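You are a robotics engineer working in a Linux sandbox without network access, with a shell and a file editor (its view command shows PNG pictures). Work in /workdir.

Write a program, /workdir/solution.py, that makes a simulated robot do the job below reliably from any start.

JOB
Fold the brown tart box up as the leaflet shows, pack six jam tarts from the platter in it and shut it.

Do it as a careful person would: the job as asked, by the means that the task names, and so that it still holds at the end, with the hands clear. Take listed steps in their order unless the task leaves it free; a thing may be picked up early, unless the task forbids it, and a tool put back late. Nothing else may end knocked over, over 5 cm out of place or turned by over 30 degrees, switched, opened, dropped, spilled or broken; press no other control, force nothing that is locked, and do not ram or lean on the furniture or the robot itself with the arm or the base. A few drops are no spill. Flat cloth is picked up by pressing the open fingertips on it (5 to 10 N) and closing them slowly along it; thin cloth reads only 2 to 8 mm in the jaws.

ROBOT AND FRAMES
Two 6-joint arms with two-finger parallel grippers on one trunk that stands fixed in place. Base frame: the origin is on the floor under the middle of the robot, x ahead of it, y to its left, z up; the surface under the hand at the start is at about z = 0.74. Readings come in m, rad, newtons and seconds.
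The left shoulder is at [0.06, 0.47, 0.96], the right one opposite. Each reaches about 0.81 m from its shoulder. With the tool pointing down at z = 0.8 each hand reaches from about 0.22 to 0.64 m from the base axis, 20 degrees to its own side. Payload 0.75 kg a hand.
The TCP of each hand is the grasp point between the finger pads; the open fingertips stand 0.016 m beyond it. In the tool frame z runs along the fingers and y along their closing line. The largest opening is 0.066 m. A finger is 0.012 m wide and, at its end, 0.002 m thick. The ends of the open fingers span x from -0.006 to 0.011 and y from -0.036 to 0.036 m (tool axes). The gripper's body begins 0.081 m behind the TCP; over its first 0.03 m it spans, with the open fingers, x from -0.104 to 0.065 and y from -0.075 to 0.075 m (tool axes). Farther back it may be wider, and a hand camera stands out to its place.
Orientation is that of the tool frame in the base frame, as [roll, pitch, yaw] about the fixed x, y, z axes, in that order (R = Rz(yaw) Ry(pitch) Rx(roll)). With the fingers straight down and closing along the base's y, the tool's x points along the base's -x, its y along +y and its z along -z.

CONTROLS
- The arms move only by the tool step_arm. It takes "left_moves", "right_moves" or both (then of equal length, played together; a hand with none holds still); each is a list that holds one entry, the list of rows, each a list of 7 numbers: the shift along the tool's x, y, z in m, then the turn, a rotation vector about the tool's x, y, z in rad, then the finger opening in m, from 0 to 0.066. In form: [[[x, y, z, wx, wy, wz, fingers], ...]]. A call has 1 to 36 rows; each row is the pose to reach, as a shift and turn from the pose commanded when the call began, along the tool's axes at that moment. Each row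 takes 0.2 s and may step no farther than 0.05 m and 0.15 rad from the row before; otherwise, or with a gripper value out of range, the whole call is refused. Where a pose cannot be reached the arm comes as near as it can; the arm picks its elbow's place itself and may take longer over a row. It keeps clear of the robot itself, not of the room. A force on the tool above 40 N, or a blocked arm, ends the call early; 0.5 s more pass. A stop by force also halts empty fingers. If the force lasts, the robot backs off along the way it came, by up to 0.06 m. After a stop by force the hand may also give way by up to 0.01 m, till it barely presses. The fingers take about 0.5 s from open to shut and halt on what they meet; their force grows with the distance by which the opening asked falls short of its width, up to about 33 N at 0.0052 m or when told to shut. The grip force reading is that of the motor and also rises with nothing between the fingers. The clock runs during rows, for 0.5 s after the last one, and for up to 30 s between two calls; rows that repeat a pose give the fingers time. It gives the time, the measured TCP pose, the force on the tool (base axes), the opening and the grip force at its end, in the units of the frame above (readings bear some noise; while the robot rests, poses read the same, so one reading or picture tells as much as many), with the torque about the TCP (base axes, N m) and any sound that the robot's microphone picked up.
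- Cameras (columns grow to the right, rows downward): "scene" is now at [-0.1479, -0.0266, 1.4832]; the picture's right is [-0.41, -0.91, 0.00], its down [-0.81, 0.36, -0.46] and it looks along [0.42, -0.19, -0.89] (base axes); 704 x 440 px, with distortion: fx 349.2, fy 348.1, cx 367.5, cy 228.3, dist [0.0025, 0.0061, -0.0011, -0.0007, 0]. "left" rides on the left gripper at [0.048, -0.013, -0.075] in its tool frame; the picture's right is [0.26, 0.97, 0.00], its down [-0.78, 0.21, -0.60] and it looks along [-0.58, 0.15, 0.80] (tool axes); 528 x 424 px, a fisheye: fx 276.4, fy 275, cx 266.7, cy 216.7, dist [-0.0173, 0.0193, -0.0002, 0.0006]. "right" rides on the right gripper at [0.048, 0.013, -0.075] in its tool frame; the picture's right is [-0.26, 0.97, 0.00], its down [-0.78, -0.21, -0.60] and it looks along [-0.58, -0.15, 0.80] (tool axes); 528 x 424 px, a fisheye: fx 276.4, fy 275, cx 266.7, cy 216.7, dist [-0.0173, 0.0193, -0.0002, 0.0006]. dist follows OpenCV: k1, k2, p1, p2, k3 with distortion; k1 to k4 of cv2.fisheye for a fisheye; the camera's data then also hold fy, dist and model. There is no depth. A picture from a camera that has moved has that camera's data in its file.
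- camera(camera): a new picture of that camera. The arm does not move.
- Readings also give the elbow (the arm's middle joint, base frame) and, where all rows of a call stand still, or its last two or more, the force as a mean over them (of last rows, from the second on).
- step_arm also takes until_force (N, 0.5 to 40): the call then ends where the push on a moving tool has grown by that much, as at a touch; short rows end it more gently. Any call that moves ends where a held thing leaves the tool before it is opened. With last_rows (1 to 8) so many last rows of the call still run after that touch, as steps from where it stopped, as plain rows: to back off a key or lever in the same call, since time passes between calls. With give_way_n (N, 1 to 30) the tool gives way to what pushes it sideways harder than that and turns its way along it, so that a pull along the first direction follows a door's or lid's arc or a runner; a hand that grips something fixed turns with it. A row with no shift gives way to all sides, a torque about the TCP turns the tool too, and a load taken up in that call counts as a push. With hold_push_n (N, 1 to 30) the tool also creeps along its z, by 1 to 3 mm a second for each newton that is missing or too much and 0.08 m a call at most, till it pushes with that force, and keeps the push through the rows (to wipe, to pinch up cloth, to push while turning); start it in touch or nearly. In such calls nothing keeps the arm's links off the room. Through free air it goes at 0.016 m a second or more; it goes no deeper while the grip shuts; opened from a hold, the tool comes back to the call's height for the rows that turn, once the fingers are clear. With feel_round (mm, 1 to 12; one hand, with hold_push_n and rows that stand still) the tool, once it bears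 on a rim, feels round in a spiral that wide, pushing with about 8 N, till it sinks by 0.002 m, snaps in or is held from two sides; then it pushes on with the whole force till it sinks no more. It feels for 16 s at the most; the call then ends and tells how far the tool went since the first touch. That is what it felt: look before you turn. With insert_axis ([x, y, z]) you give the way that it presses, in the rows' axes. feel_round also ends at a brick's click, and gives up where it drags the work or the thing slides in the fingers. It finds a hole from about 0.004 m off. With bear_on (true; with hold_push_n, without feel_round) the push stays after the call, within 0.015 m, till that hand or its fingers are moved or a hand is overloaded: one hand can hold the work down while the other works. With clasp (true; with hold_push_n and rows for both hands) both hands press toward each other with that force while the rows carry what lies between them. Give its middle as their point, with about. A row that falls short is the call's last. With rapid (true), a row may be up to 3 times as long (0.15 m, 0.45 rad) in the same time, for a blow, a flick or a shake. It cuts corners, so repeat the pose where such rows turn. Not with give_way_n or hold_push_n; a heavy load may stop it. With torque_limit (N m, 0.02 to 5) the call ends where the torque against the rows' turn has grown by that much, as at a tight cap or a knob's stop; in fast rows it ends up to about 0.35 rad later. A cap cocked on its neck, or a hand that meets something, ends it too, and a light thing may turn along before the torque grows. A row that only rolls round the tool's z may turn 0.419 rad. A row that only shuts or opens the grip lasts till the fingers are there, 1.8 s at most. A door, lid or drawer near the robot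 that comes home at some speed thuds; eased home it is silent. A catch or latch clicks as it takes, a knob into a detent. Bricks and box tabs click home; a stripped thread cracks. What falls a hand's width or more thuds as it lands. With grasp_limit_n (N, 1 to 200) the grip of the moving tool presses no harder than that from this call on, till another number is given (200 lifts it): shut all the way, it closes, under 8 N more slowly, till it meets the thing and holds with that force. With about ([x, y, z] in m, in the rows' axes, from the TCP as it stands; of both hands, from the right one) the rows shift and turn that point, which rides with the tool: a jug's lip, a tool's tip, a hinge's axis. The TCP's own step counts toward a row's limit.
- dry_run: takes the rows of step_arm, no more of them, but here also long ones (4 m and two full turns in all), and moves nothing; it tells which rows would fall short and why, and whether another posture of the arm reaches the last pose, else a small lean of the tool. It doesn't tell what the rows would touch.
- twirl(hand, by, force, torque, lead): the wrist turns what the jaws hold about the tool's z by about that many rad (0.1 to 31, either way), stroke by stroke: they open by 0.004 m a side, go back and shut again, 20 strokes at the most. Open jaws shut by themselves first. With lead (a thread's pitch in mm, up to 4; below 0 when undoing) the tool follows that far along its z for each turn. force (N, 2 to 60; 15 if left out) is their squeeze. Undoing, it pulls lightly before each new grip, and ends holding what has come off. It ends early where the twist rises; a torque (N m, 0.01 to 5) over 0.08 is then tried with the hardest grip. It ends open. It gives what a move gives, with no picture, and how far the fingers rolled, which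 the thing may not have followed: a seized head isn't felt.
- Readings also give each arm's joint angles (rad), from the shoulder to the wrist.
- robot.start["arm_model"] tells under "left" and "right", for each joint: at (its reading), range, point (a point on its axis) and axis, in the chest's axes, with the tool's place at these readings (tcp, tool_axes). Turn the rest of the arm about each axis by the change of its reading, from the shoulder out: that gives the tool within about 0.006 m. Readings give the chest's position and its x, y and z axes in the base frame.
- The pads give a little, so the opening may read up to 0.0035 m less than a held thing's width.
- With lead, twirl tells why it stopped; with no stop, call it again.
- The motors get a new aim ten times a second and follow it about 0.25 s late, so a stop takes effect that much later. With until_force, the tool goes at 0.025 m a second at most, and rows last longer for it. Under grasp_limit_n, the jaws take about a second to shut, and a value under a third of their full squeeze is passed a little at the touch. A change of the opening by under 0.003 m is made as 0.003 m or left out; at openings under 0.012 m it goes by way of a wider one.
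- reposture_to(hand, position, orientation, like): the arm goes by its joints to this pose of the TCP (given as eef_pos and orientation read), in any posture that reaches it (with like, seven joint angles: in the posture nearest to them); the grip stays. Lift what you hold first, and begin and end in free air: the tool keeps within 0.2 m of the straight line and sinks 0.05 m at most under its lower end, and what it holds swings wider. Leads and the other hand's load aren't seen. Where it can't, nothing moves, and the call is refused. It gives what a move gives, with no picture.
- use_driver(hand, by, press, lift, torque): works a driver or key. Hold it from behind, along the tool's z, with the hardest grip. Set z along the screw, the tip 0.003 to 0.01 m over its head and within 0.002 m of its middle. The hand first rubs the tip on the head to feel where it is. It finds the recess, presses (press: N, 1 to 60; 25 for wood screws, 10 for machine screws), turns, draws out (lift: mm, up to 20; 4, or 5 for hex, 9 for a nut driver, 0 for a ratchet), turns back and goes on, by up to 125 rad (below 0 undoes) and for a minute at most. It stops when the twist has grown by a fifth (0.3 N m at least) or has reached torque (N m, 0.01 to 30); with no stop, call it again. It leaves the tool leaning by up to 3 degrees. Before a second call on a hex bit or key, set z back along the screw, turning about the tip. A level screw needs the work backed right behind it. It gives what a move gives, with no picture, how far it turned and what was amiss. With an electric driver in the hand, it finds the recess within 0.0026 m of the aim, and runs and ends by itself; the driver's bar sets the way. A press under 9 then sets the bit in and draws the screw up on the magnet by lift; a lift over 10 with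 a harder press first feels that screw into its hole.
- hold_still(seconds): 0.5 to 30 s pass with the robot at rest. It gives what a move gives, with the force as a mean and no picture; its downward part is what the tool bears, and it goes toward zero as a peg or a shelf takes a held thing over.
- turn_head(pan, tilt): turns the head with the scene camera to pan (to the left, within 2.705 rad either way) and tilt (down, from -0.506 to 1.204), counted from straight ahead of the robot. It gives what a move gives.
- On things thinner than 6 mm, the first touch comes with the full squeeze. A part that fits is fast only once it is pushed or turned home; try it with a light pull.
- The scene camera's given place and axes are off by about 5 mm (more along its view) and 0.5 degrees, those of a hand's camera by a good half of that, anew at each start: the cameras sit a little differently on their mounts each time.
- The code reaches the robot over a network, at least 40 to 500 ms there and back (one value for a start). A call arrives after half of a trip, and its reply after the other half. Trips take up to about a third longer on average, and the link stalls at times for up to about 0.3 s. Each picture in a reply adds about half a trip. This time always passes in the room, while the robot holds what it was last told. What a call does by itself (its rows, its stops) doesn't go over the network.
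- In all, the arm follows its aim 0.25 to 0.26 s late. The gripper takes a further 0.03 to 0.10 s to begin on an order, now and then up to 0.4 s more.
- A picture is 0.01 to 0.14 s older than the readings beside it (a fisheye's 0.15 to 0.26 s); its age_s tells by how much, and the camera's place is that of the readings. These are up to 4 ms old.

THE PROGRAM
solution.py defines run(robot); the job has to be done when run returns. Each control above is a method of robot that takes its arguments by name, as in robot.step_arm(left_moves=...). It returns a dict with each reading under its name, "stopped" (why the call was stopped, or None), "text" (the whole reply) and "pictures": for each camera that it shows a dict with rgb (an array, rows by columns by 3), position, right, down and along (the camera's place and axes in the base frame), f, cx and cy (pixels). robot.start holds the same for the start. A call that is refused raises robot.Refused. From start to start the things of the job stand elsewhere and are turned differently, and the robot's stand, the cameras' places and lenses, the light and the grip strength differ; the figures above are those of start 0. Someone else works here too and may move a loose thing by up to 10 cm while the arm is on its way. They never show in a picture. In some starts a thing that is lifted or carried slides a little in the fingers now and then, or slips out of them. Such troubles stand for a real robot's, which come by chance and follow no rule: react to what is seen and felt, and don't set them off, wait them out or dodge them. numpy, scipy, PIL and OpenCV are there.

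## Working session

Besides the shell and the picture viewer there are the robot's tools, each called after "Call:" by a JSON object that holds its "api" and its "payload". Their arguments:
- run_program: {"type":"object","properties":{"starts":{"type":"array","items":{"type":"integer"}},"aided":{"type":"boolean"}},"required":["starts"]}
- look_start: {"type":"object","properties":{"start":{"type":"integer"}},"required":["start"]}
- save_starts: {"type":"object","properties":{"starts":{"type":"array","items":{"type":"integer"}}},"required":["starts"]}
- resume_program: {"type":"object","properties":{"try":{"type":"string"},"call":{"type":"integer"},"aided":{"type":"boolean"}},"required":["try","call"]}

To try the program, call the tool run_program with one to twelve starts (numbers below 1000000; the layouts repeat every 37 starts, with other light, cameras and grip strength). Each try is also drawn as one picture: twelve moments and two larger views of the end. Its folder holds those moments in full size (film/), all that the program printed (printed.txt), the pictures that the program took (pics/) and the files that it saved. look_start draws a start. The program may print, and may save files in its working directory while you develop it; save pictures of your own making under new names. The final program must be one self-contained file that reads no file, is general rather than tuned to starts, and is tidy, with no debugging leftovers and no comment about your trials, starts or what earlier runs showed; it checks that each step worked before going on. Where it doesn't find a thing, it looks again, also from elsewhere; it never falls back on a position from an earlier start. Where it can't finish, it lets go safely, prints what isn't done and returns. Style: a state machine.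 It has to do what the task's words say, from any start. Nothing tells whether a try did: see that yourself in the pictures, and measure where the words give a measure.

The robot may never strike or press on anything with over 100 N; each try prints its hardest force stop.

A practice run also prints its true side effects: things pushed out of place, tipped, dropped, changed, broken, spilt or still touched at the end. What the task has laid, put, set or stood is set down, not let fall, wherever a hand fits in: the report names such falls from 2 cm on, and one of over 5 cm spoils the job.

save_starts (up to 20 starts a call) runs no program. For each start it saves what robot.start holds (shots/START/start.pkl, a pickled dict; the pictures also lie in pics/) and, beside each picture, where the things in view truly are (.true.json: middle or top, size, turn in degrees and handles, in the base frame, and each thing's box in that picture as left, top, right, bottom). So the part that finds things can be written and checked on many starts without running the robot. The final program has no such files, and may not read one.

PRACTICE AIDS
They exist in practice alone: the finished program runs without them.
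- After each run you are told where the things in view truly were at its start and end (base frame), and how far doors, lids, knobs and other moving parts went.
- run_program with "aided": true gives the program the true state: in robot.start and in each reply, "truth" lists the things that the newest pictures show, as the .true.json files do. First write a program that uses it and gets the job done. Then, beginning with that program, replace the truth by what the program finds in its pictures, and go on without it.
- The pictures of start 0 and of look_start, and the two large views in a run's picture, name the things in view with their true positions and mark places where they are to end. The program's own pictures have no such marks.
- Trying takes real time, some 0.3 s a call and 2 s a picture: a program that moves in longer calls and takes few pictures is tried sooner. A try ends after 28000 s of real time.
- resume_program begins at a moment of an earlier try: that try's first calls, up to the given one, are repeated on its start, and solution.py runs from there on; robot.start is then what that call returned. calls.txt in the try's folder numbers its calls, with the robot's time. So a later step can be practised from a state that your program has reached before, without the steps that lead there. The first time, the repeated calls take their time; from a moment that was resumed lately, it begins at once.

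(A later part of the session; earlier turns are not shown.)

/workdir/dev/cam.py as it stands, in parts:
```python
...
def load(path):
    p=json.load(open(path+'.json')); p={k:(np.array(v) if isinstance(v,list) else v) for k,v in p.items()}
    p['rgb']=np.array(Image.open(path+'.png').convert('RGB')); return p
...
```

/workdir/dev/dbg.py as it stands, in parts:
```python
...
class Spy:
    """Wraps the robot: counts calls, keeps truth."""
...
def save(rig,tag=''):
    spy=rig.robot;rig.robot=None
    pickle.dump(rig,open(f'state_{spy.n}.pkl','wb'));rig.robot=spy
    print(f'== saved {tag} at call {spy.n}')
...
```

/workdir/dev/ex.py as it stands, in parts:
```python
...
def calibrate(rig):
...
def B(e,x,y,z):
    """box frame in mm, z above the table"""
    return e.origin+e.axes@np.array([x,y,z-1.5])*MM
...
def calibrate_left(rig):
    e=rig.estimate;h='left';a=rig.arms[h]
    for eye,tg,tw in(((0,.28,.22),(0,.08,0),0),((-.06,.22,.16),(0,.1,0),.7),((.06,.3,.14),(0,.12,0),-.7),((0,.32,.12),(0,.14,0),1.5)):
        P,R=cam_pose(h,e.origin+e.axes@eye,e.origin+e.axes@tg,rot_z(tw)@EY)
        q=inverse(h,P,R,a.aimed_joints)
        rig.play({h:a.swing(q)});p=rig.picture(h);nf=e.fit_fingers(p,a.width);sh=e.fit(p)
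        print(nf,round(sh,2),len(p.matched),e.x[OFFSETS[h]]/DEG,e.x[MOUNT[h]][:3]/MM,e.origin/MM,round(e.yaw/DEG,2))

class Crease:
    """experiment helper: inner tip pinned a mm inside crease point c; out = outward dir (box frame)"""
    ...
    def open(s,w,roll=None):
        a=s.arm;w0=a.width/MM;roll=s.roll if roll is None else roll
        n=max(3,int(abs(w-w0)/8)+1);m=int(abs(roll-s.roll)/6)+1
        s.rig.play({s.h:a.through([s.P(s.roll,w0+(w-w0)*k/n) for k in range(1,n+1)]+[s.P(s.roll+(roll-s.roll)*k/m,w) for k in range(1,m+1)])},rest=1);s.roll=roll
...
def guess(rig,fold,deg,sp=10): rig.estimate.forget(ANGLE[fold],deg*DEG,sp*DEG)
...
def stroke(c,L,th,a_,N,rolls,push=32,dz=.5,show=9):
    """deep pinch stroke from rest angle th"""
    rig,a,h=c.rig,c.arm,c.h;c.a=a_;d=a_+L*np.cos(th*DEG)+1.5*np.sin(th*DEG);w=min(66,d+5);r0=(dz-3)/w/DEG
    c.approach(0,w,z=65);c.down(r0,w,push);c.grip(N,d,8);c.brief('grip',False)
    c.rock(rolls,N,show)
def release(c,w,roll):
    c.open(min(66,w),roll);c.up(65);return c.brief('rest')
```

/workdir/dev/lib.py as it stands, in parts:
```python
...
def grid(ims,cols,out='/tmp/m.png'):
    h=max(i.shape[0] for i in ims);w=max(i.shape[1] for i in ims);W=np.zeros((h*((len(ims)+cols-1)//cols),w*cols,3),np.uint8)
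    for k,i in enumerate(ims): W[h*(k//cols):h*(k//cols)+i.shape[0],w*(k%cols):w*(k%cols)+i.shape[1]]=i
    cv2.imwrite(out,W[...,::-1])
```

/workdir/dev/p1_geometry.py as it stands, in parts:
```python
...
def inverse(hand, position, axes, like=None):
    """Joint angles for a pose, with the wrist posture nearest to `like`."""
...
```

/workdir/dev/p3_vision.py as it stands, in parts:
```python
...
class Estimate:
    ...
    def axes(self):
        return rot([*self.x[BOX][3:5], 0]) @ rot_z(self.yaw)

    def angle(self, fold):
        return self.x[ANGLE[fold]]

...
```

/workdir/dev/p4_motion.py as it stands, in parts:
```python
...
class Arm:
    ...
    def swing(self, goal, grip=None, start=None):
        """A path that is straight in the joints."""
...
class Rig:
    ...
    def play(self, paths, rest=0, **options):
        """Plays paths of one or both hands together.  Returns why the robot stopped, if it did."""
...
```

```bash
cd /workdir; cat dev/p4_motion.py; cat dev/dbg.py; cat dev/lib.py
```

```text
# ---------------------------------------------------------------- moving the arms

OPEN = 0.066
TIP = 0.016                                 # the fingertips beyond the TCP
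SAG = np.array([0, 0.145, 0.13, 0.65, 0.5, 0]) * DEG            # per N m of weight
GIVE = np.array([0.6, 0.145, 0.13, 0.65, 0.5, 2.5]) * DEG       # per N m of load
PLAY = np.array([0.3, 0.22, 0.28, 0.13, 0.12, 0.28]) * DEG      # half the dead band of friction
PLAY_BY_LOAD = np.array([0, 0.065, 0.05, 0, 0, 0]) * DEG
MOST_ROWS = 36


class Trouble(Exception):
    """A step didn't work."""


class Arm:
    """What is known of one arm: readings, the pose it aims at, and the command that gets it there."""

    def __init__(self, hand, estimate, reply):
        self.hand, self.estimate = hand, estimate
        self.read(reply)
        self.grip = OPEN
        self.push = np.zeros(3)         # the force that the fingertips are to press with
        self.slack = np.zeros(6)        # where the joints stand in their dead bands
        self.bias = np.zeros(6)         # what the model of sag and friction misses here
        self.aim = self.joints.copy()
        self.command = self.joints - SAG * gravity_torque(hand, self.joints)

    def read(self, reply):
        hand = self.hand
        self.tool_reading = (np.array(reply[hand + "_eef_pos"]),
                             Rotation.from_euler("xyz", reply[hand + "_orientation"]).as_matrix())
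        rough = np.delete(reply[hand + "_joint angles"], 2)
        fine = inverse(hand, *self.tool_reading, rough)
        self.joints = fine if abs(fine - rough).max() < 0.005 else rough
        self.force = np.array(reply.get(hand + "_mean force", reply[hand + "_ft_force"]))
        self.torque = np.array(reply[hand + "_torque"])
        self.width = reply[hand + "_grip_width"]
        self.squeeze = reply[hand + "_gripper_force"]

    @property
    def true_joints(self):
        return self.estimate.true_joints(self.hand, self.joints)

    @property
    def pose(self):
        """Where the TCP truly is."""
        return forward(self.hand, self.true_joints)

    @property
    def aimed_joints(self):
        return self.estimate.true_joints(self.hand, self.aim)

    @property
    def aimed_pose(self):
        return forward(self.hand, self.aimed_joints)

    def restart(self):
        """After a stop the robot takes the place it has got to as its command."""
        self.aim, self.slack = self.joints.copy(), np.zeros(6)
        self.command = self.joints - SAG * gravity_torque(self.hand, self.joints) + self.bias

    def commands(self, path):
        """Commands, with sag and friction made up for, for a list of (true joints, opening)."""
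        result, last = [], self.command
        for q, grip in path:
            aim = self.estimate.reading_for(self.hand, q)
            load = gravity_torque(self.hand, aim)
            band = PLAY + PLAY_BY_LOAD * abs(load)
            if self.push.any():
                self.slack *= 0.7
            else:
                self.slack = np.clip(self.slack + 8 * (aim - self.aim), -band, band)
            self.bias *= np.exp(-abs(aim - self.aim).max() / 0.8)
            self.aim, self.grip = aim, self.grip if grip is None else float(np.clip(grip, 0, OPEN))
            tcp, tool, points, joint_axes = chain(self.hand, q)
            effort = cross(joint_axes, tcp + TIP * tool[:, 2] - points) @ self.push
            command = aim - SAG * load + GIVE * effort + self.slack + self.bias
            (p0, r0), (p1, r1) = forward(self.hand, last), forward(self.hand, command)
            count = int(max(np.linalg.norm(p1 - p0) / 0.046, np.linalg.norm(rotvec(r0.T @ r1)) / 0.14)) + 1
            result += [(last + (command - last) * k / count, self.grip) for k in range(1, count + 1)]
            last = command
        return result

    def correct(self):
        """Learns from how far the joints are off their aims; only for an arm that touches nothing."""
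        error = self.aim - self.joints
        band = PLAY + PLAY_BY_LOAD * abs(gravity_torque(self.hand, self.aim))
        off = abs(error) > np.array([0.05, 0.05, 0.07, 0.15, 0.12, 0.25]) * DEG
        onward = self.slack * np.sign(error) > 0.8 * band
        self.bias = np.clip(self.bias + off * error * np.where(onward, 1.0, 0.5), -1.5 * DEG, 1.5 * DEG)
        self.slack = np.where(off, np.sign(error) * band, self.slack)

    def rows(self, commands):
        position, axes = forward(self.hand, self.command)
        result = []
        for q, grip in commands:
            p, r = forward(self.hand, q)
            result.append([*map(float, axes.T @ (p - position)), *map(float, rotvec(axes.T @ r)), grip])
        self.command = commands[-1][0]
        return [result]

    def line(self, position, axes=None, grip=None, step=0.03, turn=0.1, start=None):
        """A straight path to a pose, as true joints."""
        q = self.aimed_joints if start is None else start
        p0, r0 = forward(self.hand, q)
        spin = np.zeros(3) if axes is None else rotvec(r0.T @ axes)
        count = max(1, int(np.ceil(max(np.linalg.norm(position - p0) / step, np.linalg.norm(spin) / turn))))
        return self.through([(p0 + (position - p0) * k / count, r0 @ rot(spin * k / count), grip)
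                             for k in range(1, count + 1)], q)

    def through(self, poses, start=None):
        """A path through (position, axes, opening), as true joints."""
        q, path = self.aimed_joints if start is None else start, []
        for position, axes, grip in poses:
            q = inverse(self.hand, position, axes, q)
            if joint_margin(q) < 0:
                raise Trouble(f"the {self.hand} hand can't reach {np.round(position, 3)}")
            path.append((q, grip))
        return path

    def swing(self, goal, grip=None, start=None):
        """A path that is straight in the joints."""
        q = self.aimed_joints if start is None else start
        poses = [forward(self.hand, q + (goal - q) * t) for t in np.linspace(0, 1, 21)]
        pace = max(max(np.linalg.norm(b[0] - a[0]) / 0.036, np.linalg.norm(rotvec(a[1].T @ b[1])) / 0.115)
                   for a, b in zip(poses, poses[1:]))
        count = max(1, int(np.ceil(max(20 * pace, abs(goal - q).max() / 0.15))))
        return [(q + (goal - q) * k / count, grip) for k in range(1, count + 1)]


class Rig:
    """The robot: both arms, the cameras and the estimate that they feed."""

    def __init__(self, robot):
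        self.robot = robot
        self.estimate = Estimate()
        self.arms = {hand: Arm(hand, self.estimate, robot.start) for hand in HANDS}
        self.heard = ""

    def take(self, reply):
        for arm in self.arms.values():
            arm.read(reply)
        self.reply = reply
        self.heard += reply["text"]
        return reply

    def play(self, paths, rest=0, **options):
        """Plays paths of one or both hands together.  Returns why the robot stopped, if it did."""
        paths = {hand: self.arms[hand].commands(path + path[-1:] * rest) for hand, path in paths.items()}
        length = max(len(path) for path in paths.values())
        paths = {hand: path + path[-1:] * (length - len(path)) for hand, path in paths.items()}
        first = 0
        while first < length:
            count = self.rows_that_fit(paths, first, length)
            moves = {hand + "_moves": self.arms[hand].rows(path[first:first + count])
                     for hand, path in paths.items()}
            reply = self.take(self.robot.step_arm(**moves, **options))
            if reply["stopped"] or "out of reach" in reply["text"]:
                for hand in paths:
                    self.arms[hand].restart()
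                return reply["stopped"] or "out of reach"
            first += count
        return None

    @staticmethod
    def rows_that_fit(paths, first, length):
        count = min(MOST_ROWS, length - first)
        for hand, path in paths.items():
            start = forward(hand, path[first][0])[1]
            for k in range(count):
                if np.linalg.norm(rotvec(start.T @ forward(hand, path[first + k][0])[1])) > 2.5:
                    count = k
                    break
        return count

    def settle(self, hand, within=0.8 * MM, tries=4):
        """Brings a free hand to its aim."""
        arm = self.arms[hand]
        for _ in range(tries):
            if np.linalg.norm(arm.pose[0] - arm.aimed_pose[0]) < within:
                return
            arm.correct()
            if self.play({hand: [(arm.aimed_joints, None)]}, rest=1):
                return

    def reposture(self, hand, q):
        """Goes to a posture by the joints, which also makes the command known exactly."""
        arm = self.arms[hand]
        arm.bias[:] = 0
        command = arm.commands([(q, None)])[-1][0]
        position, axes = forward(hand, command)
        self.take(self.robot.reposture_to(
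            hand=hand, position=position.tolist(), like=np.insert(command, 2, 0).tolist(),
            orientation=Rotation.from_matrix(axes).as_euler("xyz").tolist()))
        arm.command = command

    def picture(self, camera):
        data = self.robot.camera(camera=camera)["pictures"][camera]
        if camera == "scene":
            picture = Picture(camera, data)
        else:
            self.take(self.robot.hold_still(seconds=0.5))
            arm = self.arms[camera]
            picture = Picture(camera, data, arm.joints, arm.tool_reading)
        self.estimate.place_camera(picture)
        return picture

from lib import *
import time
class Spy:
    """Wraps the robot: counts calls, keeps truth."""
    def __init__(s,robot,n=0): s._r=robot;s.n=n;s.start=robot.start;s.Refused=robot.Refused;s.truth={};s.note(robot.start)
    def note(s,r):
        for t in r.get('truth') or []: s.truth[t['name'].replace('brown tart box ','')]=t
        s.fresh=[t['name'].replace('brown tart box ','') for t in r.get('truth') or []]
    def __getattr__(s,k):
        f=getattr(s._r,k)
        def g(**a):
            r=f(**a);s.n+=1;s.note(r)
            ex=[l for l in r['text'].split('\n') if any(w in l for w in('sound','click','thud','stopped','reach','heard'))]
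            if ex: print('   !',s.n,k,ex)
            return r
        return g
TN={'left side':'far side','right side':'near side','left front ear':'far front ear','right front ear':'near front ear','left back ear':'far back ear','right back ear':'near back ear','front wall':'front','wall top':'top','inner wall':'inner','back wall':'back','lid':'lid','lid flap':'flap','left lid wing':'far wing','right lid wing':'near wing'}
def truth(spy):
    s=' '.join(f"{TN[k]}={spy.truth[k]['now']:.1f}" for k in spy.fresh if k in TN)
    if 'brown tart box' in spy.fresh: b=spy.truth['brown tart box'];s+=f" box={b['centre']} {wrap(b['yaw']-180,360)} tilt {b['tilt']}"
    return s
def save(rig,tag=''):
    spy=rig.robot;rig.robot=None
    pickle.dump(rig,open(f'state_{spy.n}.pkl','wb'));rig.robot=spy
    print(f'== saved {tag} at call {spy.n}')
def restore(robot,run,n):
    rig=pickle.load(open(f'/workdir/runs/{run}/state_{n}.pkl','rb'));rig.robot=Spy(robot,n);return rig
def keep(rig,pic,tag):
    cv2.imwrite(f'o{rig.robot.n:03d}_{tag}.png',overlay(pic)[...,::-1])
import glob,pickle,json,sys,os
for _f in sorted(glob.glob('/workdir/dev/p[0-9]*_*.py')): exec(compile(open(_f).read(),_f,'exec'))
np.set_printoptions(precision=2,suppress=True,linewidth=200)
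def rpy(o): return Rotation.from_euler('xyz',o).as_matrix()
def overlay(pic,s=2):
    im=cv2.resize(pic.rgb,None,fx=s,fy=s,interpolation=cv2.INTER_CUBIC)
    if hasattr(pic,'edges'):
        for u,m in zip(pic.edges['pixels'],pic.matched): cv2.circle(im,tuple(int(round(a)) for a in (u+.5)*s-.5),1,(0,0,255) if m else (255,0,0),-1)
    return im
def grid(ims,cols,out='/tmp/m.png'):
    h=max(i.shape[0] for i in ims);w=max(i.shape[1] for i in ims);W=np.zeros((h*((len(ims)+cols-1)//cols),w*cols,3),np.uint8)
    for k,i in enumerate(ims): W[h*(k//cols):h*(k//cols)+i.shape[0],w*(k%cols):w*(k%cols)+i.shape[1]]=i
    cv2.imwrite(out,W[...,::-1])
```

```bash
cd /workdir; cat dev/ex.py; cat solution.py
```

```text
from dbg import *
VERB=0
def cam_pose(hand,eye,target,up):
    """tool pose that puts the camera at eye with target at picture's upper middle"""
    s=-SIDE[hand];v=unit([-0.2,-0.15*s,0.9]);d=unit(target-eye)
    A=tool_axes(v,EY);B=tool_axes(d,up);R=B@A.T
    return eye-R@np.array([.048,.013*s,-.075]),R
def calibrate(rig):
    e=rig.estimate
    rig.reposture('left',inverse('left',np.array([.33,.40,1.05]),DOWN))
    rig.reposture('right',inverse('right',np.array([.45,-.55,1.08]),DOWN))
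    p=rig.picture('scene');sc,xy,yaw=find_flat_blank(p);e.put_box(xy,yaw,.012,.04);print(sc,e.fit(p))
    h='right';a=rig.arms[h]
    for eye,tg,tw in(((0,-.1,.3),(0,-.08,0),0),((-.1,.08,.2),(0,.06,0),.6),((.08,-.0,.17),(0,.04,0),-.6),((-.05,-.25,.2),(0,-.2,0),1.3),((0.0,-.1,.2),(0,.0,0),-1.2)):
        P,R=cam_pose(h,e.origin+e.axes@eye,e.origin+e.axes@tg,rot_z(tw)@EY)
        q=inverse(h,P,R,a.aimed_joints)
        rig.play({h:a.swing(q)});p=rig.picture(h);nf=e.fit_fingers(p,a.width);sh=e.fit(p)
        print(nf,round(sh,2),len(p.matched),e.x[OFFSETS[h]]/DEG,e.x[MOUNT[h]][:3]/MM,e.origin/MM,round(e.yaw/DEG,2),(a.pose[0]-a.aimed_pose[0])/MM)
    print(truth(rig.robot))

def B(e,x,y,z):
    """box frame in mm, z above the table"""
    return e.origin+e.axes@np.array([x,y,z-1.5])*MM
def inB(e,p): return e.axes.T@(p-e.origin)/MM+[0,0,1.5]
def tip(arm,s,pose=None):
    p,R=pose or arm.pose
    return p+R@[.00415,s*arm.width/2,.0162]
def at_tip(point,R,s,w):
    return point-R@[.00415,s*w/2,.0162]
def state(rig,h,tag=''):
    a=rig.arms[h];e=rig.estimate
    print(rig.robot.n,tag,'tip+',inB(e,tip(a,1)),'tip-',inB(e,tip(a,-1)),'w %.1f'%(a.width/MM),'sq',a.squeeze,'F',e.axes.T@a.force,'err',e.axes.T@(a.pose[0]-a.aimed_pose[0])/MM)
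def look(rig,cam='scene'):
    p=rig.picture(cam);print('   ',rig.robot.n,truth(rig.robot));return p
def relocate(rig,h,sp=(.01,.05)):
    e=rig.estimate;e.loosen_box(*sp);p=rig.picture(h);sh=e.fit(p);keep(rig,p,'loc');VERB and print('   fit',rig.robot.n,round(sh,2),len(p.matched),e.origin/MM,round(e.yaw/DEG,1),truth(rig.robot));return p
def calibrate_left(rig):
    e=rig.estimate;h='left';a=rig.arms[h]
    for eye,tg,tw in(((0,.28,.22),(0,.08,0),0),((-.06,.22,.16),(0,.1,0),.7),((.06,.3,.14),(0,.12,0),-.7),((0,.32,.12),(0,.14,0),1.5)):
        P,R=cam_pose(h,e.origin+e.axes@eye,e.origin+e.axes@tg,rot_z(tw)@EY)
        q=inverse(h,P,R,a.aimed_joints)
        rig.play({h:a.swing(q)});p=rig.picture(h);nf=e.fit_fingers(p,a.width);sh=e.fit(p)
        print(nf,round(sh,2),len(p.matched),e.x[OFFSETS[h]]/DEG,e.x[MOUNT[h]][:3]/MM,e.origin/MM,round(e.yaw/DEG,2))

class Crease:
    """experiment helper: inner tip pinned a mm inside crease point c; out = outward dir (box frame)"""
    yaw=0
    def __init__(s,rig,h,c,out,a,tn,rolls=(-3,15,35),sign=None,pitch=0):
        s.rig,s.h,s.c,s.out,s.a,s.tn,s.pitch=rig,h,np.array(c,float),np.array(out,float),a,tn,pitch;s.e=rig.estimate;s.arm=rig.arms[h]
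        best=None
        for k in ((1,-1) if sign is None else (sign,)):
            s.s=k;q=inverse(h,*s.P(rolls[0],50)[:2]);m=9
            for r in np.linspace(rolls[0],rolls[-1],12): q2=inverse(h,*s.P(r,50)[:2],q);m=min(m,joint_margin(q2),abs(q2[4])-.1);q=q2
            if best is None or m>best[0]: best=(m,k)
        s.s=best[1];s.roll=rolls[0];print('   margin',best)
    def R(s,roll):
        e=s.e;return rot(e.axes@cross(s.out,EZ)*roll*DEG)@rot_z(s.yaw*DEG)@rot(e.axes@s.out*s.pitch*DEG)@tool_axes(-EZ,s.s*e.axes@s.out)
    def P(s,roll,w,g=None,z=3.5):
        R=s.R(roll);p=s.c-s.a*s.out[:2];k=-np.sign(R[2,0])*.005 if abs(s.pitch)>1e-6 else 0
        flat=s.e.axes@tool_axes(-EZ,s.s*s.out)[:,0]
        return at_tip(B(s.e,*p,z)+k*(flat-R[:,0]),R,-s.s,w*MM),R,(w if g is None else g)*MM
    def brief(s,tag,pic=True):
        rig,a,e=s.rig,s.arm,s.e
        if pic: rig.robot.camera(camera=s.h)
        ti=inB(e,tip(a,-s.s));an=[rig.robot.truth.get(t,{'now':-9})['now'] if t in rig.robot.fresh else None for t in s.tn] if pic else None
        R=e.axes.T@a.pose[1];th=np.arcsin(s.s*R[2,1])/DEG
        print(rig.robot.n,tag,'th %.1f'%th,'a %.1f z %.1f'%((s.c-ti[:2])@s.out[:2],ti[2]),'ang',an,'w %.1f'%(a.width/MM),'sq',a.squeeze,'F',e.axes.T@a.force);return an
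    def approach(s,roll,w,z=75,locate=True):
        rig,a,h=s.rig,s.arm,s.h
        rig.play({h:a.swing(inverse(h,*s.P(roll,w,z=z)[:2]),w*MM)},grasp_limit_n=200)
        if locate: relocate(rig,h,(.003,.01))
    def down(s,roll,w,push=30):
        rig,a,h=s.rig,s.arm,s.h
        rig.play({h:a.line(*s.P(roll,w,z=7))},rest=1);rig.settle(h)
        rig.play({h:a.line(*s.P(roll,w,z=4))});a.push=-push*EZ
        rig.play({h:a.line(*s.P(roll,w))},rest=1);s.roll=roll
    def grip(s,N,w,rows=6):
        s.rig.play({s.h:s.arm.through([s.P(s.roll,w,0)]*rows)},grasp_limit_n=N)
    def rock(s,rolls,N,every=1,rest=0):
        for i,r in enumerate(rolls):
            s.rig.play({s.h:s.arm.through([s.P(r,s.arm.width/MM,0)])},rest=rest,grasp_limit_n=N);s.roll=r;s.brief('rock %d'%r,(i+1)%every==0 or i==len(rolls)-1)
    def open(s,w,roll=None):
        a=s.arm;w0=a.width/MM;roll=s.roll if roll is None else roll
        n=max(3,int(abs(w-w0)/8)+1);m=int(abs(roll-s.roll)/6)+1
        s.rig.play({s.h:a.through([s.P(s.roll,w0+(w-w0)*k/n) for k in range(1,n+1)]+[s.P(s.roll+(roll-s.roll)*k/m,w) for k in range(1,m+1)])},rest=1);s.roll=roll
    def up(s,z=80):
        a=s.arm;w=a.width/MM
        a.push=a.push/2;s.rig.play({s.h:a.through([s.P(s.roll,w)])});a.push=np.zeros(3)
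        s.rig.play({s.h:a.through([s.P(s.roll,w,z=6)])+a.line(*s.P(s.roll,w,z=z),step=.02)})
def guess(rig,fold,deg,sp=10): rig.estimate.forget(ANGLE[fold],deg*DEG,sp*DEG)
def angles(rig): return {k:round(rig.estimate.angle(k)/DEG,1) for k in FOLDS if abs(rig.estimate.angle(k))>.005}
def T(c):
    return np.array(c.rig.reply[c.h+'_torque'])@(c.e.axes@cross(c.out,EZ))
def level(c,w,dz=1.0,back=True):
    rig,a,h=c.rig,c.arm,c.h
    def go(dz):
        c.roll=(dz-3)/w/DEG;rig.play({h:a.through([c.P(c.roll,w)])});return T(c)
    t0=go(dz)
    while dz>-3:
        dz-=.4;t=go(dz)
        if t>t0+.6 or t>.4: break
    d1=dz;t1=t
    while dz<3 and back:
        dz+=.2;t=go(dz)
        if t<t1-.4: break
    VERB and print('  level t0 %.2f flip at %.1f (%.2f) back at %.1f (%.2f)'%(t0,d1,t1,dz,t))
def mroll(c): return np.arcsin(c.s*((c.e.axes.T@c.arm.pose[1])[:,2]@(-c.out*c.s)))/DEG
def tr(c):
    c.rig.robot.camera(camera=c.h);return c.rig.robot.truth[c.tn[0]]['now']
def touch(c,w,dz=1.0,step=.2):
    rig,a,h=c.rig,c.arm,c.h
    def go(dz):
        c.roll=(dz-3)/w/DEG;rig.play({h:a.through([c.P(c.roll,w)])});return T(c)
    t0=go(dz);ts=[t0]
    while dz>-3:
        dz-=step;t=go(dz);ts.append(t)
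        if t>min(ts)+.45: break
    return 'dz %.1f T %s'%(dz,np.array(ts[:1]+ts[-3:]).round(2))
def lift(rig,h,z=.06):
    a=rig.arms[h];a.push=np.zeros(3);rig.play({h:a.line(a.pose[0]+[0,0,z],a.pose[1],step=.015)})
def stroke(c,L,th,a_,N,rolls,push=32,dz=.5,show=9):
    """deep pinch stroke from rest angle th"""
    rig,a,h=c.rig,c.arm,c.h;c.a=a_;d=a_+L*np.cos(th*DEG)+1.5*np.sin(th*DEG);w=min(66,d+5);r0=(dz-3)/w/DEG
    c.approach(0,w,z=65);c.down(r0,w,push);c.grip(N,d,8);c.brief('grip',False)
    c.rock(rolls,N,show)
def release(c,w,roll):
    c.open(min(66,w),roll);c.up(65);return c.brief('rest')
import sys;sys.path.insert(0,'/workdir/dev')
from ex import *
def run(robot):
    rig=restore(robot,'044_start2',74)
    e=rig.estimate;h='right';a=rig.arms[h]
    guess(rig,'far side',10.7,2);e.loosen_box(.015,.02)
    c=Crease(rig,h,(96.5,-60),EX,8,['left side','left back ear'],rolls=(-3,45))
    stroke(c,43.5,10.7,16,12,[0,4,8,12,16,20,24,28],show=4)
    for k in range(3):
        rig.take(rig.robot.hold_still(seconds=30));c.brief('held')
    r=release(c,60,15)
    rig.take(rig.robot.hold_still(seconds=30));r=c.brief('waited');guess(rig,'far side',r[0],2);save(rig)
```

```bash
cd /workdir; python - <<'E'
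import json,glob
for n in range(37):
    f=glob.glob(f'shots/{n}/pics/*scene*.true.json')[0]
    d=json.load(open(f))
    d=d if isinstance(d,list) else d.get('things',d)
    if n==0: print(json.dumps(d)[:1500])
    s=''
    for t in d:
        if t['name'] in('brown tart box',) or 'leaflet' in t['name'] or 'platter' in t['name']:
            s+=f" | {t['name'][:9]} {t.get('centre') or t.get('top')} {t.get('yaw')}"
    print(n,s)
E
```

```text
[{"name": "brown tart box", "centre": [0.305, -0.299, 0.741], "size": [0.193, 0.203, 0.003], "yaw": -180.0, "tilt": 0, "foot_top_z": [0.74, 0.743], "box": [337, 141, 439, 220]}, {"name": "jam tart", "centre": [0.485, 0.164, 0.761], "size": [0.05, 0.05, 0.021], "yaw": 160.0, "tilt": 0, "foot_top_z": [0.75, 0.771], "box": [174, 172, 196, 192]}, {"name": "brown tart box inside", "top": [0.305, -0.3, 0.743], "size": [0.166, 0.166], "yaw": -180.0}, {"name": "jam tart", "centre": [0.409, 0.113, 0.761], "size": [0.05, 0.05, 0.021], "yaw": 147.0, "tilt": 0, "foot_top_z": [0.75, 0.771], "box": [202, 189, 224, 209]}, {"name": "jam tart", "centre": [0.386, -0.01, 0.761], "size": [0.05, 0.05, 0.021], "yaw": -154.0, "tilt": 0, "foot_top_z": [0.75, 0.771], "box": [256, 179, 277, 199]}, {"name": "jam tart", "centre": [0.53, 0.094, 0.761], "size": [0.05, 0.05, 0.021], "yaw": 172.0, "tilt": 0, "foot_top_z": [0.75, 0.771], "box": [199, 150, 220, 169]}, {"name": "jam tart", "centre": [0.339, 0.063, 0.761], "size": [0.05, 0.05, 0.021], "yaw": 170.0, "tilt": 0, "foot_top_z": [0.75, 0.771], "box": [230, 204, 253, 225]}, {"name": "jam tart", "centre": [0.463, 0.044, 0.761], "size": [0.05, 0.05, 0.021], "yaw": 130.0, "tilt": 0, "foot_top_z": [0.75, 0.771], "box": [225, 163, 247, 183]}, {"name": "platter", "centre": [0.436, 0.078, 0.745], "size": [0.17, 0.27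, 0.01], "yaw": 125.0, "tilt": 0, "foot_top_z": [0.74, 0.75], "box": [163, 145, 293, 241]}, {"name": "brown tart box inner wall", "centre": [0.30
0  | brown tar [0.305, -0.299, 0.741] -180.0 | platter [0.436, 0.078, 0.745] 125.0
1  | brown tar [0.371, -0.089, 0.741] 180.0 | platter [0.496, 0.228, 0.745] 107.0
2  | brown tar [0.364, -0.248, 0.741] -178.0 | platter [0.419, 0.152, 0.745] 104.0
3  | brown tar [0.439, -0.214, 0.742] 173.0 | platter [0.529, 0.111, 0.745] -3.0
4  | brown tar [0.413, -0.037, 0.741] 155.0 | platter [0.38, 0.277, 0.745] 74.0
5  | brown tar [0.441, -0.23, 0.741] -170.0 | platter [0.373, 0.117, 0.745] -92.0
6  | brown tar [0.374, -0.242, 0.741] -170.0 | platter [0.373, 0.097, 0.745] -93.0
7  | brown tar [0.412, -0.185, 0.741] 153.0
8  | brown tar [0.434, -0.112, 0.741] 176.0 | platter [0.451, 0.251, 0.745] 19.0
9  | brown tar [0.449, -0.116, 0.741] -163.0 | platter [0.572, 0.224, 0.745] -168.0
10  | brown tar [0.401, -0.143, 0.741] -176.0 | platter [0.411, 0.252, 0.745] 39.0
11  | brown tar [0.378, -0.281, 0.741] 152.0 | platter [0.391, 0.136, 0.745] 166.0
12  | brown tar [0.381, -0.302, 0.741] 146.0 | platter [0.382, 0.152, 0.745] -27.0
13  | brown tar [0.477, -0.269, 0.741] -162.0 | platter [0.407, 0.123, 0.745] 155.0
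14  | brown tar [0.318, -0.251, 0.741] -172.0 | platter [0.446, 0.104, 0.745] 113.0
15  | brown tar [0.397, -0.21, 0.741] -179.0 | platter [0.447, 0.147, 0.745] -23.0
16  | brown tar [0.334, -0.12, 0.741] -170.0 | platter [0.44, 0.183, 0.745] -142.0
17  | brown tar [0.438, -0.087, 0.741] 179.0 | platter [0.461, 0.245, 0.745] 116.0
18  | brown tar [0.349, -0.063, 0.741] 173.0 | platter [0.395, 0.3, 0.745] -43.0
19  | brown tar [0.352, -0.292, 0.741] 176.0 | platter [0.377, 0.077, 0.745] -82.0
20  | brown tar [0.408, -0.183, 0.741] 149.0 | platter [0.405, 0.191, 0.745] -123.0
21  | brown tar [0.304, -0.181, 0.741] -175.0 | platter [0.426, 0.153, 0.745] 60.0
22  | brown tar [0.427, -0.218, 0.741] -175.0 | platter [0.472, 0.122, 0.745] -103.0
23  | brown tar [0.5, -0.221, 0.741] -168.0 | platter [0.521, 0.212, 0.745] -107.0
24  | brown tar [0.538, -0.243, 0.741] 172.0 | platter [0.51, 0.211, 0.745] 76.0
25  | brown tar [0.36, -0.2, 0.742] -177.0 | platter [0.377, 0.156, 0.745] 44.0
26  | brown tar [0.441, -0.124, 0.741] 153.0 | platter [0.419, 0.175, 0.745] 99.0
27  | brown tar [0.338, -0.246, 0.741] 149.0 | platter [0.374, 0.214, 0.745] 175.0
28  | brown tar [0.495, -0.284, 0.741] -163.0 | platter [0.463, 0.144, 0.745] -40.0
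29  | brown tar [0.397, -0.112, 0.741] 157.0 | platter [0.509, 0.29, 0.745] 114.0
30  | brown tar [0.443, -0.324, 0.741] 177.0 | platter [0.394, 0.074, 0.745] 105.0
31  | brown tar [0.377, -0.086, 0.741] 156.0
32  | brown tar [0.312, -0.268, 0.741] 149.0 | platter [0.365, 0.174, 0.745] -26.0
33  | brown tar [0.311, -0.258, 0.741] 159.0 | platter [0.387, 0.119, 0.745] 40.0
34  | brown tar [0.297, -0.303, 0.741] -174.0 | platter [0.414, 0.157, 0.745] -144.0
35  | brown tar [0.487, -0.226, 0.741] 163.0 | platter [0.56, 0.139, 0.745] 130.0
36  | brown tar [0.422, -0.278, 0.741] 157.0 | platter [0.454, 0.099, 0.745] -75.0
```

View /workdir/start0/pics/000_scene.png

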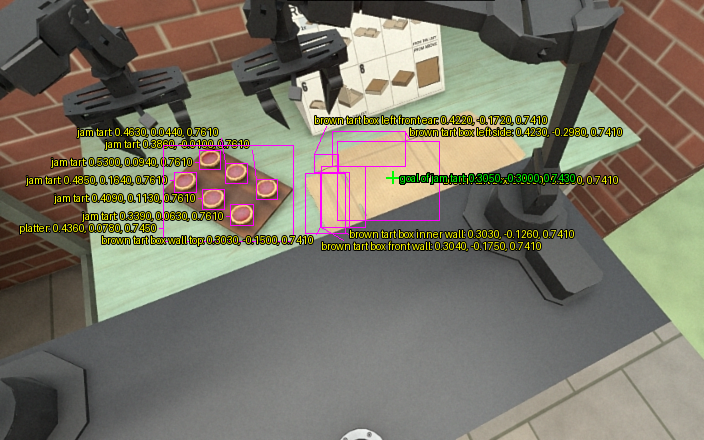

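```bash
cd /workdir; python - <<'E'
import sys;sys.path.insert(0,'dev')
from lib import *
ims=[]
for n in (3,22,15,17):
    ims.append(cv2.imread(glob.glob(f'shots/{n}/pics/*scene.png')[0])[...,::-1])
grid(ims,2)
E
```

```text
(no output)
```

View /tmp/m.png

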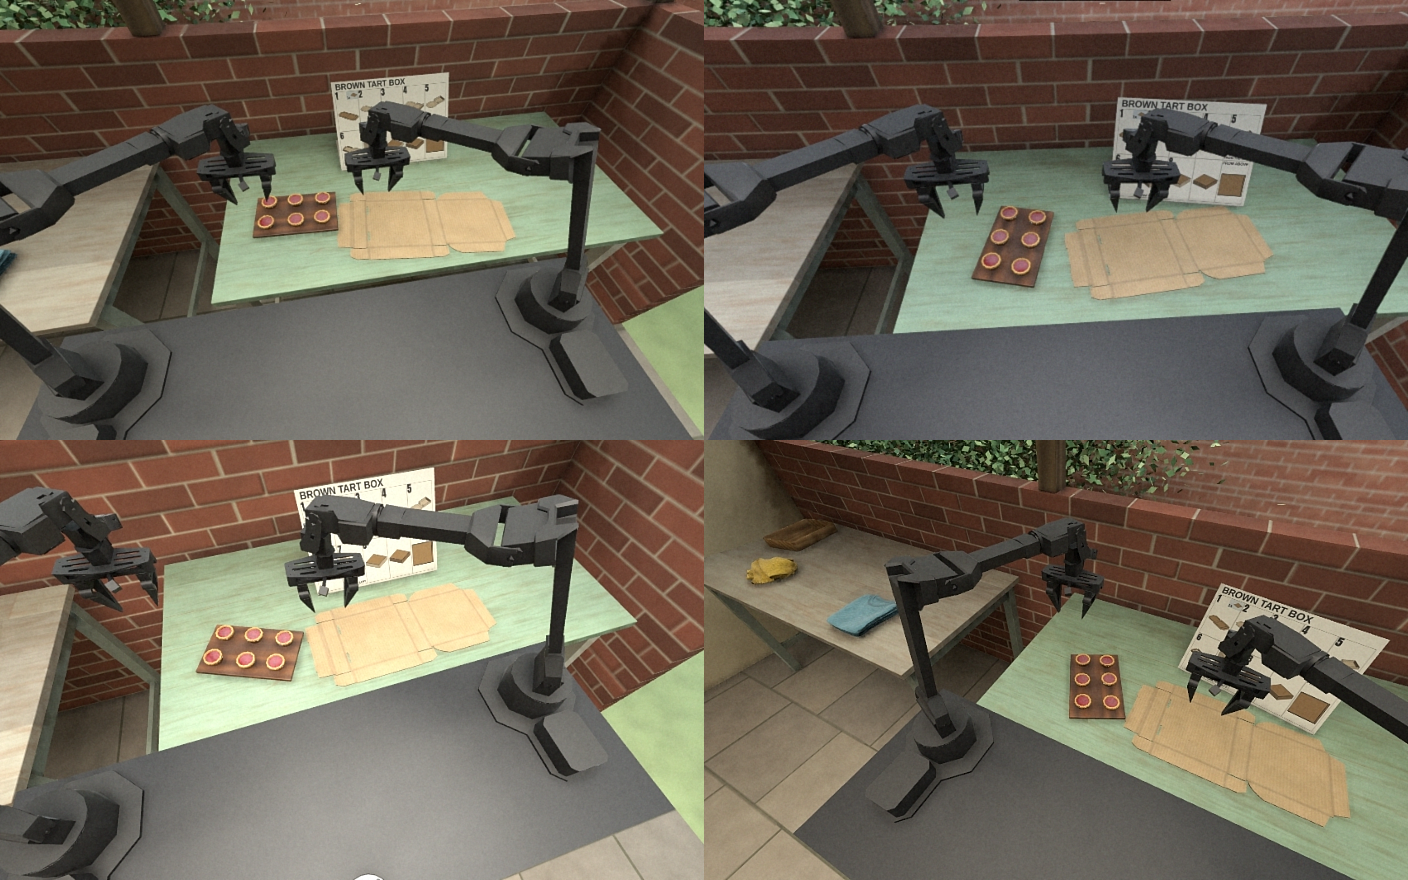

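```bash
cd /workdir; ls runs | tail -30 | tr '\n' ' '; cat runs/044_start2/solution.py; cat runs/044_start2/printed.txt | tail -40; grep -l "92" runs/0[34]*/printed.txt | head
```

```text
016_start2 017_start2 018_start2 019_start2 020_start2 021_start2 022_start2 023_start2 024_start2 025_start2 026_start2 027_start2 028_start2 029_start2 030_start2 031_start2 032_start2 033_start2 034_start2 035_start2 036_start2 037_start2 038_start2 039_start2 040_start2 041_start2 042_start2 043_start2 044_start2 045_start2 import sys;sys.path.insert(0,'/workdir/dev')
from ex import *
def run(robot):
    rig=restore(robot,'016_start2',20)
    e=rig.estimate;h='right';a=rig.arms[h]
    c=Crease(rig,h,(114,-98.2),-EY,8,['left back ear','left side'],rolls=(-3,35))
    stroke(c,51.4,0,9,5,[2,7,12,17,22,27,32,36]);r=release(c,66,20)[0]
    guess(rig,'far back ear',r,3);save(rig)
    c=Crease(rig,h,(96.5,-107),EX,8,['left side','left back ear'],rolls=(-3,45))
    stroke(c,41.6,0,14,12,[0,3,6,9,12,15,18,21,24,27,30],show=2);r=release(c,60,15);save(rig)
   margin (np.float64(0.4052648974466283), -1)
31 grip th -2.5 a 7.6 z 3.5 ang None w 58.5 sq 12.7 F [-0.35 -1.59 19.6 ]
32 rock 2 th 1.3 a 7.8 z 3.6 ang None w 58.5 sq 6.2 F [-1.62 -0.55 19.9 ]
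33 rock 7 th 6.3 a 7.6 z 4.0 ang None w 58.2 sq 6.0 F [-2.33 -0.82 19.3 ]
34 rock 12 th 11.1 a 7.4 z 4.2 ang None w 57.8 sq 5.0 F [-2.85 -1.3  19.9 ]
35 rock 17 th 16.1 a 7.5 z 4.2 ang None w 57.5 sq 3.5 F [-3.67 -1.88 20.9 ]
36 rock 22 th 21.2 a 7.4 z 4.6 ang None w 56.9 sq 6.1 F [-5.16 -1.63 21.4 ]
37 rock 27 th 26.0 a 7.4 z 4.7 ang None w 56.4 sq 4.4 F [-5.06 -1.73 22.1 ]
38 rock 32 th 31.1 a 7.6 z 4.9 ang None w 55.6 sq 6.1 F [-5.08 -2.43 22.2 ]
40 rock 36 th 34.9 a 7.4 z 5.0 ang [44.1, -0.1] w 55.1 sq 4.8 F [-5.54 -4.12 22.5 ]
44 rest th 20.0 a 7.6 z 64.9 ang [17.2, -0.0] w 65.7 sq 0.1 F [ 0.6   0.08 -2.  ]
== saved  at call 44
   margin (np.float64(0.07540670659631962), -1)
53 grip th -2.5 a 13.7 z 3.8 ang None w 54.3 sq 9.8 F [ 3.32  0.46 17.9 ]
54 rock 0 th -0.3 a 13.3 z 3.9 ang None w 54.2 sq 10.0 F [ 2.29  2.1  18.  ]
56 rock 3 th 2.5 a 13.5 z 4.0 ang [7.0, 17.1] w 54.1 sq 10.2 F [ 2.98 -0.53 19.4 ]
57 rock 6 th 5.5 a 13.5 z 4.1 ang None w 54.0 sq 10.1 F [ 1.42  0.54 19.7 ]
59 rock 9 th 8.5 a 13.3 z 4.2 ang [11.7, 27.5] w 53.8 sq 9.6 F [ 2.9  -0.13 20.5 ]
60 rock 12 th 11.4 a 13.3 z 4.1 ang None w 53.8 sq 10.5 F [ 1.82  0.32 20.  ]
62 rock 15 th 14.7 a 13.2 z 4.4 ang [14.8, 32.5] w 53.6 sq 10.3 F [ 0.73  0.57 22.  ]
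63 rock 18 th 17.8 a 12.9 z 4.6 ang None w 53.0 sq 10.4 F [ 1.71  0.23 23.1 ]
65 rock 21 th 20.6 a 13.2 z 4.8 ang [21.8, 34.1] w 52.6 sq 9.8 F [ 0.5   0.08 22.9 ]
66 rock 24 th 24.0 a 12.9 z 5.0 ang None w 52.0 sq 9.9 F [-1.16 -1.35 25.6 ]
68 rock 27 th 27.1 a 9.3 z 5.3 ang [24.1, 35.2] w 46.1 sq 7.1 F [ 5.36 -0.93 15.7 ]
70 rock 30 th 29.8 a 8.6 z 2.5 ang [17.5, 28.2] w 37.1 sq 7.7 F [4.13 0.52 7.8 ]
74 rest th 15.2 a 14.3 z 65.6 ang [10.7, 18.6] w 60.1 sq 0.2 F [-0.31 -0.19 -2.1 ]
== saved  at call 74
runs/034_start2/printed.txt
runs/038_start2/printed.txt
runs/040_start2/printed.txt
runs/042_start2/printed.txt
runs/043_start2/printed.txt
runs/045_start2/printed.txt
```

```bash
cd /workdir
cat >> dev/ex.py <<'E'
def face(c,th,r,g):
    """hand along a flap at angle th, tips r mm from the pivot"""
    R=c.R(th-90);e=c.e;d=e.axes@(c.out*np.cos(th*DEG)+EZ*np.sin(th*DEG))
    return B(e,*c.c,1.5)+d*(r+16.2)*MM-R[:,0]*.00415,R,g*MM
def est(rig,*f): return 'est '+' '.join('%s %.1f+-%.1f'%(k,rig.estimate.angle(k)/DEG,np.sqrt(rig.estimate.cov[ANGLE[k],ANGLE[k]])/DEG) for k in f)
def side_ops(rig,s,y=-1):
    e=rig.estimate;h='right';n='far' if s>0 else 'near';t='left' if s>0 else 'right';tn=[t+' side',t+' back ear']
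    c=Crease(rig,h,(s*114,-98.2),-EY,8,tn,rolls=(-3,35))
    stroke(c,51.4,0,9,5,[2,8,14,20,26,31,36]);r=release(c,66,20)
    guess(rig,n+' back ear',17,5);save(rig)
    c=Crease(rig,h,(s*96.5,-107),s*EX,8,tn,rolls=(-3,45))
    stroke(c,41.6,0,12,12,[0,4,8,12,16,20,24]);r=release(c,60,15);guess(rig,n+' side',10,5);save(rig)
    for k in range(3):
        if r[0]>32: break
        c=Crease(rig,h,(s*96.5,-50),s*EX,8,tn,rolls=(-3,45))
        stroke(c,43.5,r[0],5,11,[0,5,10,15,20,25,30,35,40,45],show=5);print(est(rig,n+' side'));r=release(c,60,25);guess(rig,n+' side',r[0]+3,8);save(rig)
E
cat > solution.py <<'E'
import sys;sys.path.insert(0,'/workdir/dev')
from ex import *
def run(robot):
    t=time.time()
    rig=Rig(Spy(robot));calibrate(rig)
    e=rig.estimate;h='right';a=rig.arms[h]
    rig.play({h:a.swing(inverse(h,np.array([.42,-.5,1.0]),DOWN))})
    calibrate_left(rig);rig.play({'left':rig.arms['left'].swing(inverse('left',np.array([.33,.40,1.05]),DOWN))});save(rig)
    side_ops(rig,1);print(time.time()-t)
E
```

```text
(no output)
```

Call:
{"api": "run_program", "payload": {"starts": [3], "aided": true}}

```text
start 3: the program ran to its end; ended at 182 s after 129 calls; force stops 0; side effects: jam tart broken; picture: runs/046_start3/film.png
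truly, at the start (base frame, m): brown tart box middle [0.439, -0.214, 0.742], turned 173.0 degrees; jam tart middle [0.573, 0.11, 0.761], turned 18.0 degrees; brown tart box inside top [0.438, -0.215, 0.743], turned 173.0 degrees; jam tart middle [0.577, 0.196, 0.761], turned 42.0 degrees; jam tart middle [0.566, 0.018, 0.761], turned 32.0 degrees; jam tart middle [0.491, 0.204, 0.761], turned 78.0 degrees; jam tart middle [0.486, 0.11, 0.761], turned 1.0 degrees; jam tart middle [0.483, 0.027, 0.761], turned 43.0 degrees; brown tart box front wall middle [0.454, -0.091, 0.742], turned to -0.1 degrees (shut 90.0, open 0.0); brown tart box right front ear middle [0.338, -0.074, 0.742], turned to 0.0 degrees (shut 90.0, open 0.0); brown tart box wall top middle [0.458, -0.067, 0.742], turned to -0.0 degrees (shut 90.0, open 0.0); brown tart box right side middle [0.321, -0.198, 0.742], turned to 0.0 degrees (shut 90.0, open 0.0); brown tart box inner wall middle [0.461, -0.042, 0.742], turned to -0.0 degrees (shut 90.0, open 0.0); brown tart box left front ear middle [0.572, -0.104, 0.742], turned to 0.0 degrees (shut 90.0, open 0.0); brown tart box left side middle [0.556, -0.229, 0.742], turned to 0.0 degrees (shut 90.0, open 0.0); platter middle [0.529, 0.111, 0.745], turned -3.0 degrees
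truly, at the end (base frame, m): brown tart box middle [0.426, -0.215, 0.741], turned 172.0 degrees; jam tart middle [0.477, 0.195, 0.756], turned 41.0 degrees; brown tart box inside top [0.426, -0.216, 0.743], turned 172.0 degrees; jam tart middle [0.471, 0.241, 0.761], turned 42.0 degrees; jam tart middle [0.566, 0.019, 0.761], turned 32.0 degrees; jam tart middle [0.483, 0.027, 0.761], turned 43.0 degrees; jam tart middle [0.486, 0.111, 0.761], turned 2.0 degrees; jam tart middle [0.577, 0.196, 0.761], turned 42.0 degrees; brown tart box left side middle [0.539, -0.23, 0.755], turned to 37.9 degrees (shut 90.0, open 0.0); brown tart box left back ear middle [0.518, -0.349, 0.76], turned to 17.5 degrees (shut 90.0, open 0.0); brown tart box back wall middle [0.41, -0.337, 0.742], turned to 0.0 degrees (shut 90.0, open 0.0); brown tart box left front ear middle [0.555, -0.105, 0.755], turned to 0.0 degrees (shut 90.0, open 0.0); brown tart box left lid wing middle [0.502, -0.471, 0.742], turned to 0.0 degrees (shut 90.0, open 0.0); brown tart box front wall middle [0.443, -0.092, 0.742], turned to 0.1 degrees (shut 90.0, open 0.0); brown tart box wall top middle [0.446, -0.068, 0.742], turned to -0.0 degrees (shut 90.0, open 0.0); brown tart box lid middle [0.395, -0.454, 0.742], turned to -0.0 degrees (shut 90.0, open 0.0)
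truly, parts that move: brown tart box front wall turns from 90 (shut) to 0 (open) degrees: -0.1 at the start, -0.1 to 0.1 on the way, 0.1 at the end; brown tart box right front ear turns from 90 (shut) to 0 (open) degrees: 0 at the start, 0 to 0 on the way, 0 at the end; brown tart box wall top turns from 90 (shut) to 0 (open) degrees: -0 at the start, -0 to -0 on the way, -0 at the end; brown tart box right side turns from 90 (shut) to 0 (open) degrees: 0 at the start, 0 to 0 on the way, 0 at the end; brown tart box inner wall turns from 90 (shut) to 0 (open) degrees: -0 at the start, -0 to -0 on the way, -0 at the end; brown tart box left front ear turns from 90 (shut) to 0 (open) degrees: 0 at the start, 0 to 0 on the way, 0 at the end; brown tart box left side turns from 90 (shut) to 0 (open) degrees: 0 at the start, -0.1 to 75.7 on the way, 37.9 at the end; brown tart box back wall turns from 90 (shut) to 0 (open) degrees: 0 at the start, 0 to 0 on the way, 0 at the end
3 19.1 ]
69 rock 12 th 11.4 a 13.1 z 3.0 ang None w 53.2 sq 9.9 F [ 2.35  0.52 19.3 ]
70 rock 16 th 15.4 a 13.1 z 3.3 ang None w 52.7 sq 9.8 F [ 0.48  0.97 19.7 ]
71 rock 20 th 19.7 a 12.8 z 3.4 ang None w 52.2 sq 10.0 F [ 1.04  0.54 20.  ]
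73 rock 24 th 23.4 a 12.6 z 3.5 ang [30.0, 34.3] w 51.5 sq 8.0 F [ 1.09  1.66 18.8 ]
77 rest th 15.2 a 11.5 z 65.0 ang [9.6, 17.5] w 60.5 sq 0.0 F [ 0.04 -0.3  -3.  ]
== saved  at call 77
   margin (np.float64(0.31310154012411306), -1)
86 grip th -3.0 a 6.5 z 3.3 ang None w 49.3 sq 8.9 F [ 0.04 -0.3  17.3 ]
87 rock 0 th -0.3 a 6.5 z 3.4 ang None w 49.0 sq 9.3 F [ 1.84  1.35 18.1 ]
88 rock 5 th 4.1 a 6.2 z 3.2 ang None w 48.8 sq 8.7 F [ 1.79  0.94 17.9 ]
89 rock 10 th 9.4 a 6.1 z 3.3 ang None w 48.3 sq 9.1 F [ 0.12 -0.19 19.6 ]
90 rock 15 th 14.3 a 6.3 z 3.6 ang None w 47.8 sq 9.8 F [ 1.44  0.59 19.6 ]
92 rock 20 th 19.4 a 6.1 z 3.7 ang [36.7, 17.5] w 47.3 sq 9.0 F [ 0.78  1.72 19.7 ]
93 rock 25 th 24.8 a 2.6 z 4.2 ang None w 43.5 sq 8.0 F [ 3.14  1.42 15.7 ]
94 rock 30 th 29.9 a 0.2 z 4.4 ang None w 39.8 sq 8.6 F [ 6.82  2.6  13.6 ]
95 rock 35 th 35.0 a -0.1 z 4.4 ang None w 39.5 sq 9.0 F [ 7.2   3.56 14.8 ]
96 rock 40 th 40.1 a 0.3 z 4.6 ang None w 39.5 sq 9.9 F [ 4.76  1.43 15.6 ]
98 rock 45 th 44.4 a 0.2 z 4.9 ang [56.5, 17.5] w 39.3 sq 9.7 F [ 5.4   1.11 15.6 ]
est far side 10.8+-0.7
102 rest th 25.0 a 4.6 z 65.7 ang [25.4, 17.5] w 60.2 sq 0.0 F [-0.39 -0.86 -2.  ]
== saved  at call 102
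   margin (np.float64(0.3107620345459944), -1)
113 grip th -3.2 a 4.2 z 3.4 ang None w 42.5 sq 9.2 F [ 1.42  0.69 17.8 ]
114 rock 0 th -0.3 a 4.3 z 3.4 ang None w 42.3 sq 9.4 F [ 3.83  2.32 17.2 ]
115 rock 5 th 4.8 a 4.4 z 3.4 ang None w 41.8 sq 8.9 F [ 4.54  3.02 16.1 ]
116 rock 10 th 9.6 a 4.2 z 3.6 ang None w 41.0 sq 8.1 F [ 4.62  2.43 15.8 ]
117 rock 15 th 15.1 a 0.8 z 3.9 ang None w 37.0 sq 7.0 F [ 6.61  3.39 13.2 ]
119 rock 20 th 19.7 a 0.5 z 3.8 ang [50.0, 17.5] w 34.8 sq 9.6 F [ 8.03  4.09 13.5 ]
120 rock 25 th 25.0 a 0.9 z 4.2 ang None w 34.5 sq 9.7 F [ 7.6   3.52 14.  ]
121 rock 30 th 30.1 a 0.6 z 4.2 ang None w 34.3 sq 8.9 F [ 5.42  2.53 15.4 ]
122 rock 35 th 35.0 a 0.9 z 4.5 ang None w 34.0 sq 9.2 F [ 4.33  2.39 15.5 ]
123 rock 40 th 40.1 a 0.7 z 5.0 ang None w 33.5 sq 9.2 F [ 2.96  1.3  16.4 ]
125 rock 45 th 44.6 a 1.2 z 4.7 ang [75.7, 17.5] w 33.5 sq 9.3 F [ 3.25  1.34 17.6 ]
est far side 26.0+-0.6
129 rest th 25.1 a 4.0 z 65.3 ang [37.9, 17.5] w 59.5 sq 0.1 F [-0.09 -0.11 -1.6 ]
== saved  at call 129
377.1384906768799
```

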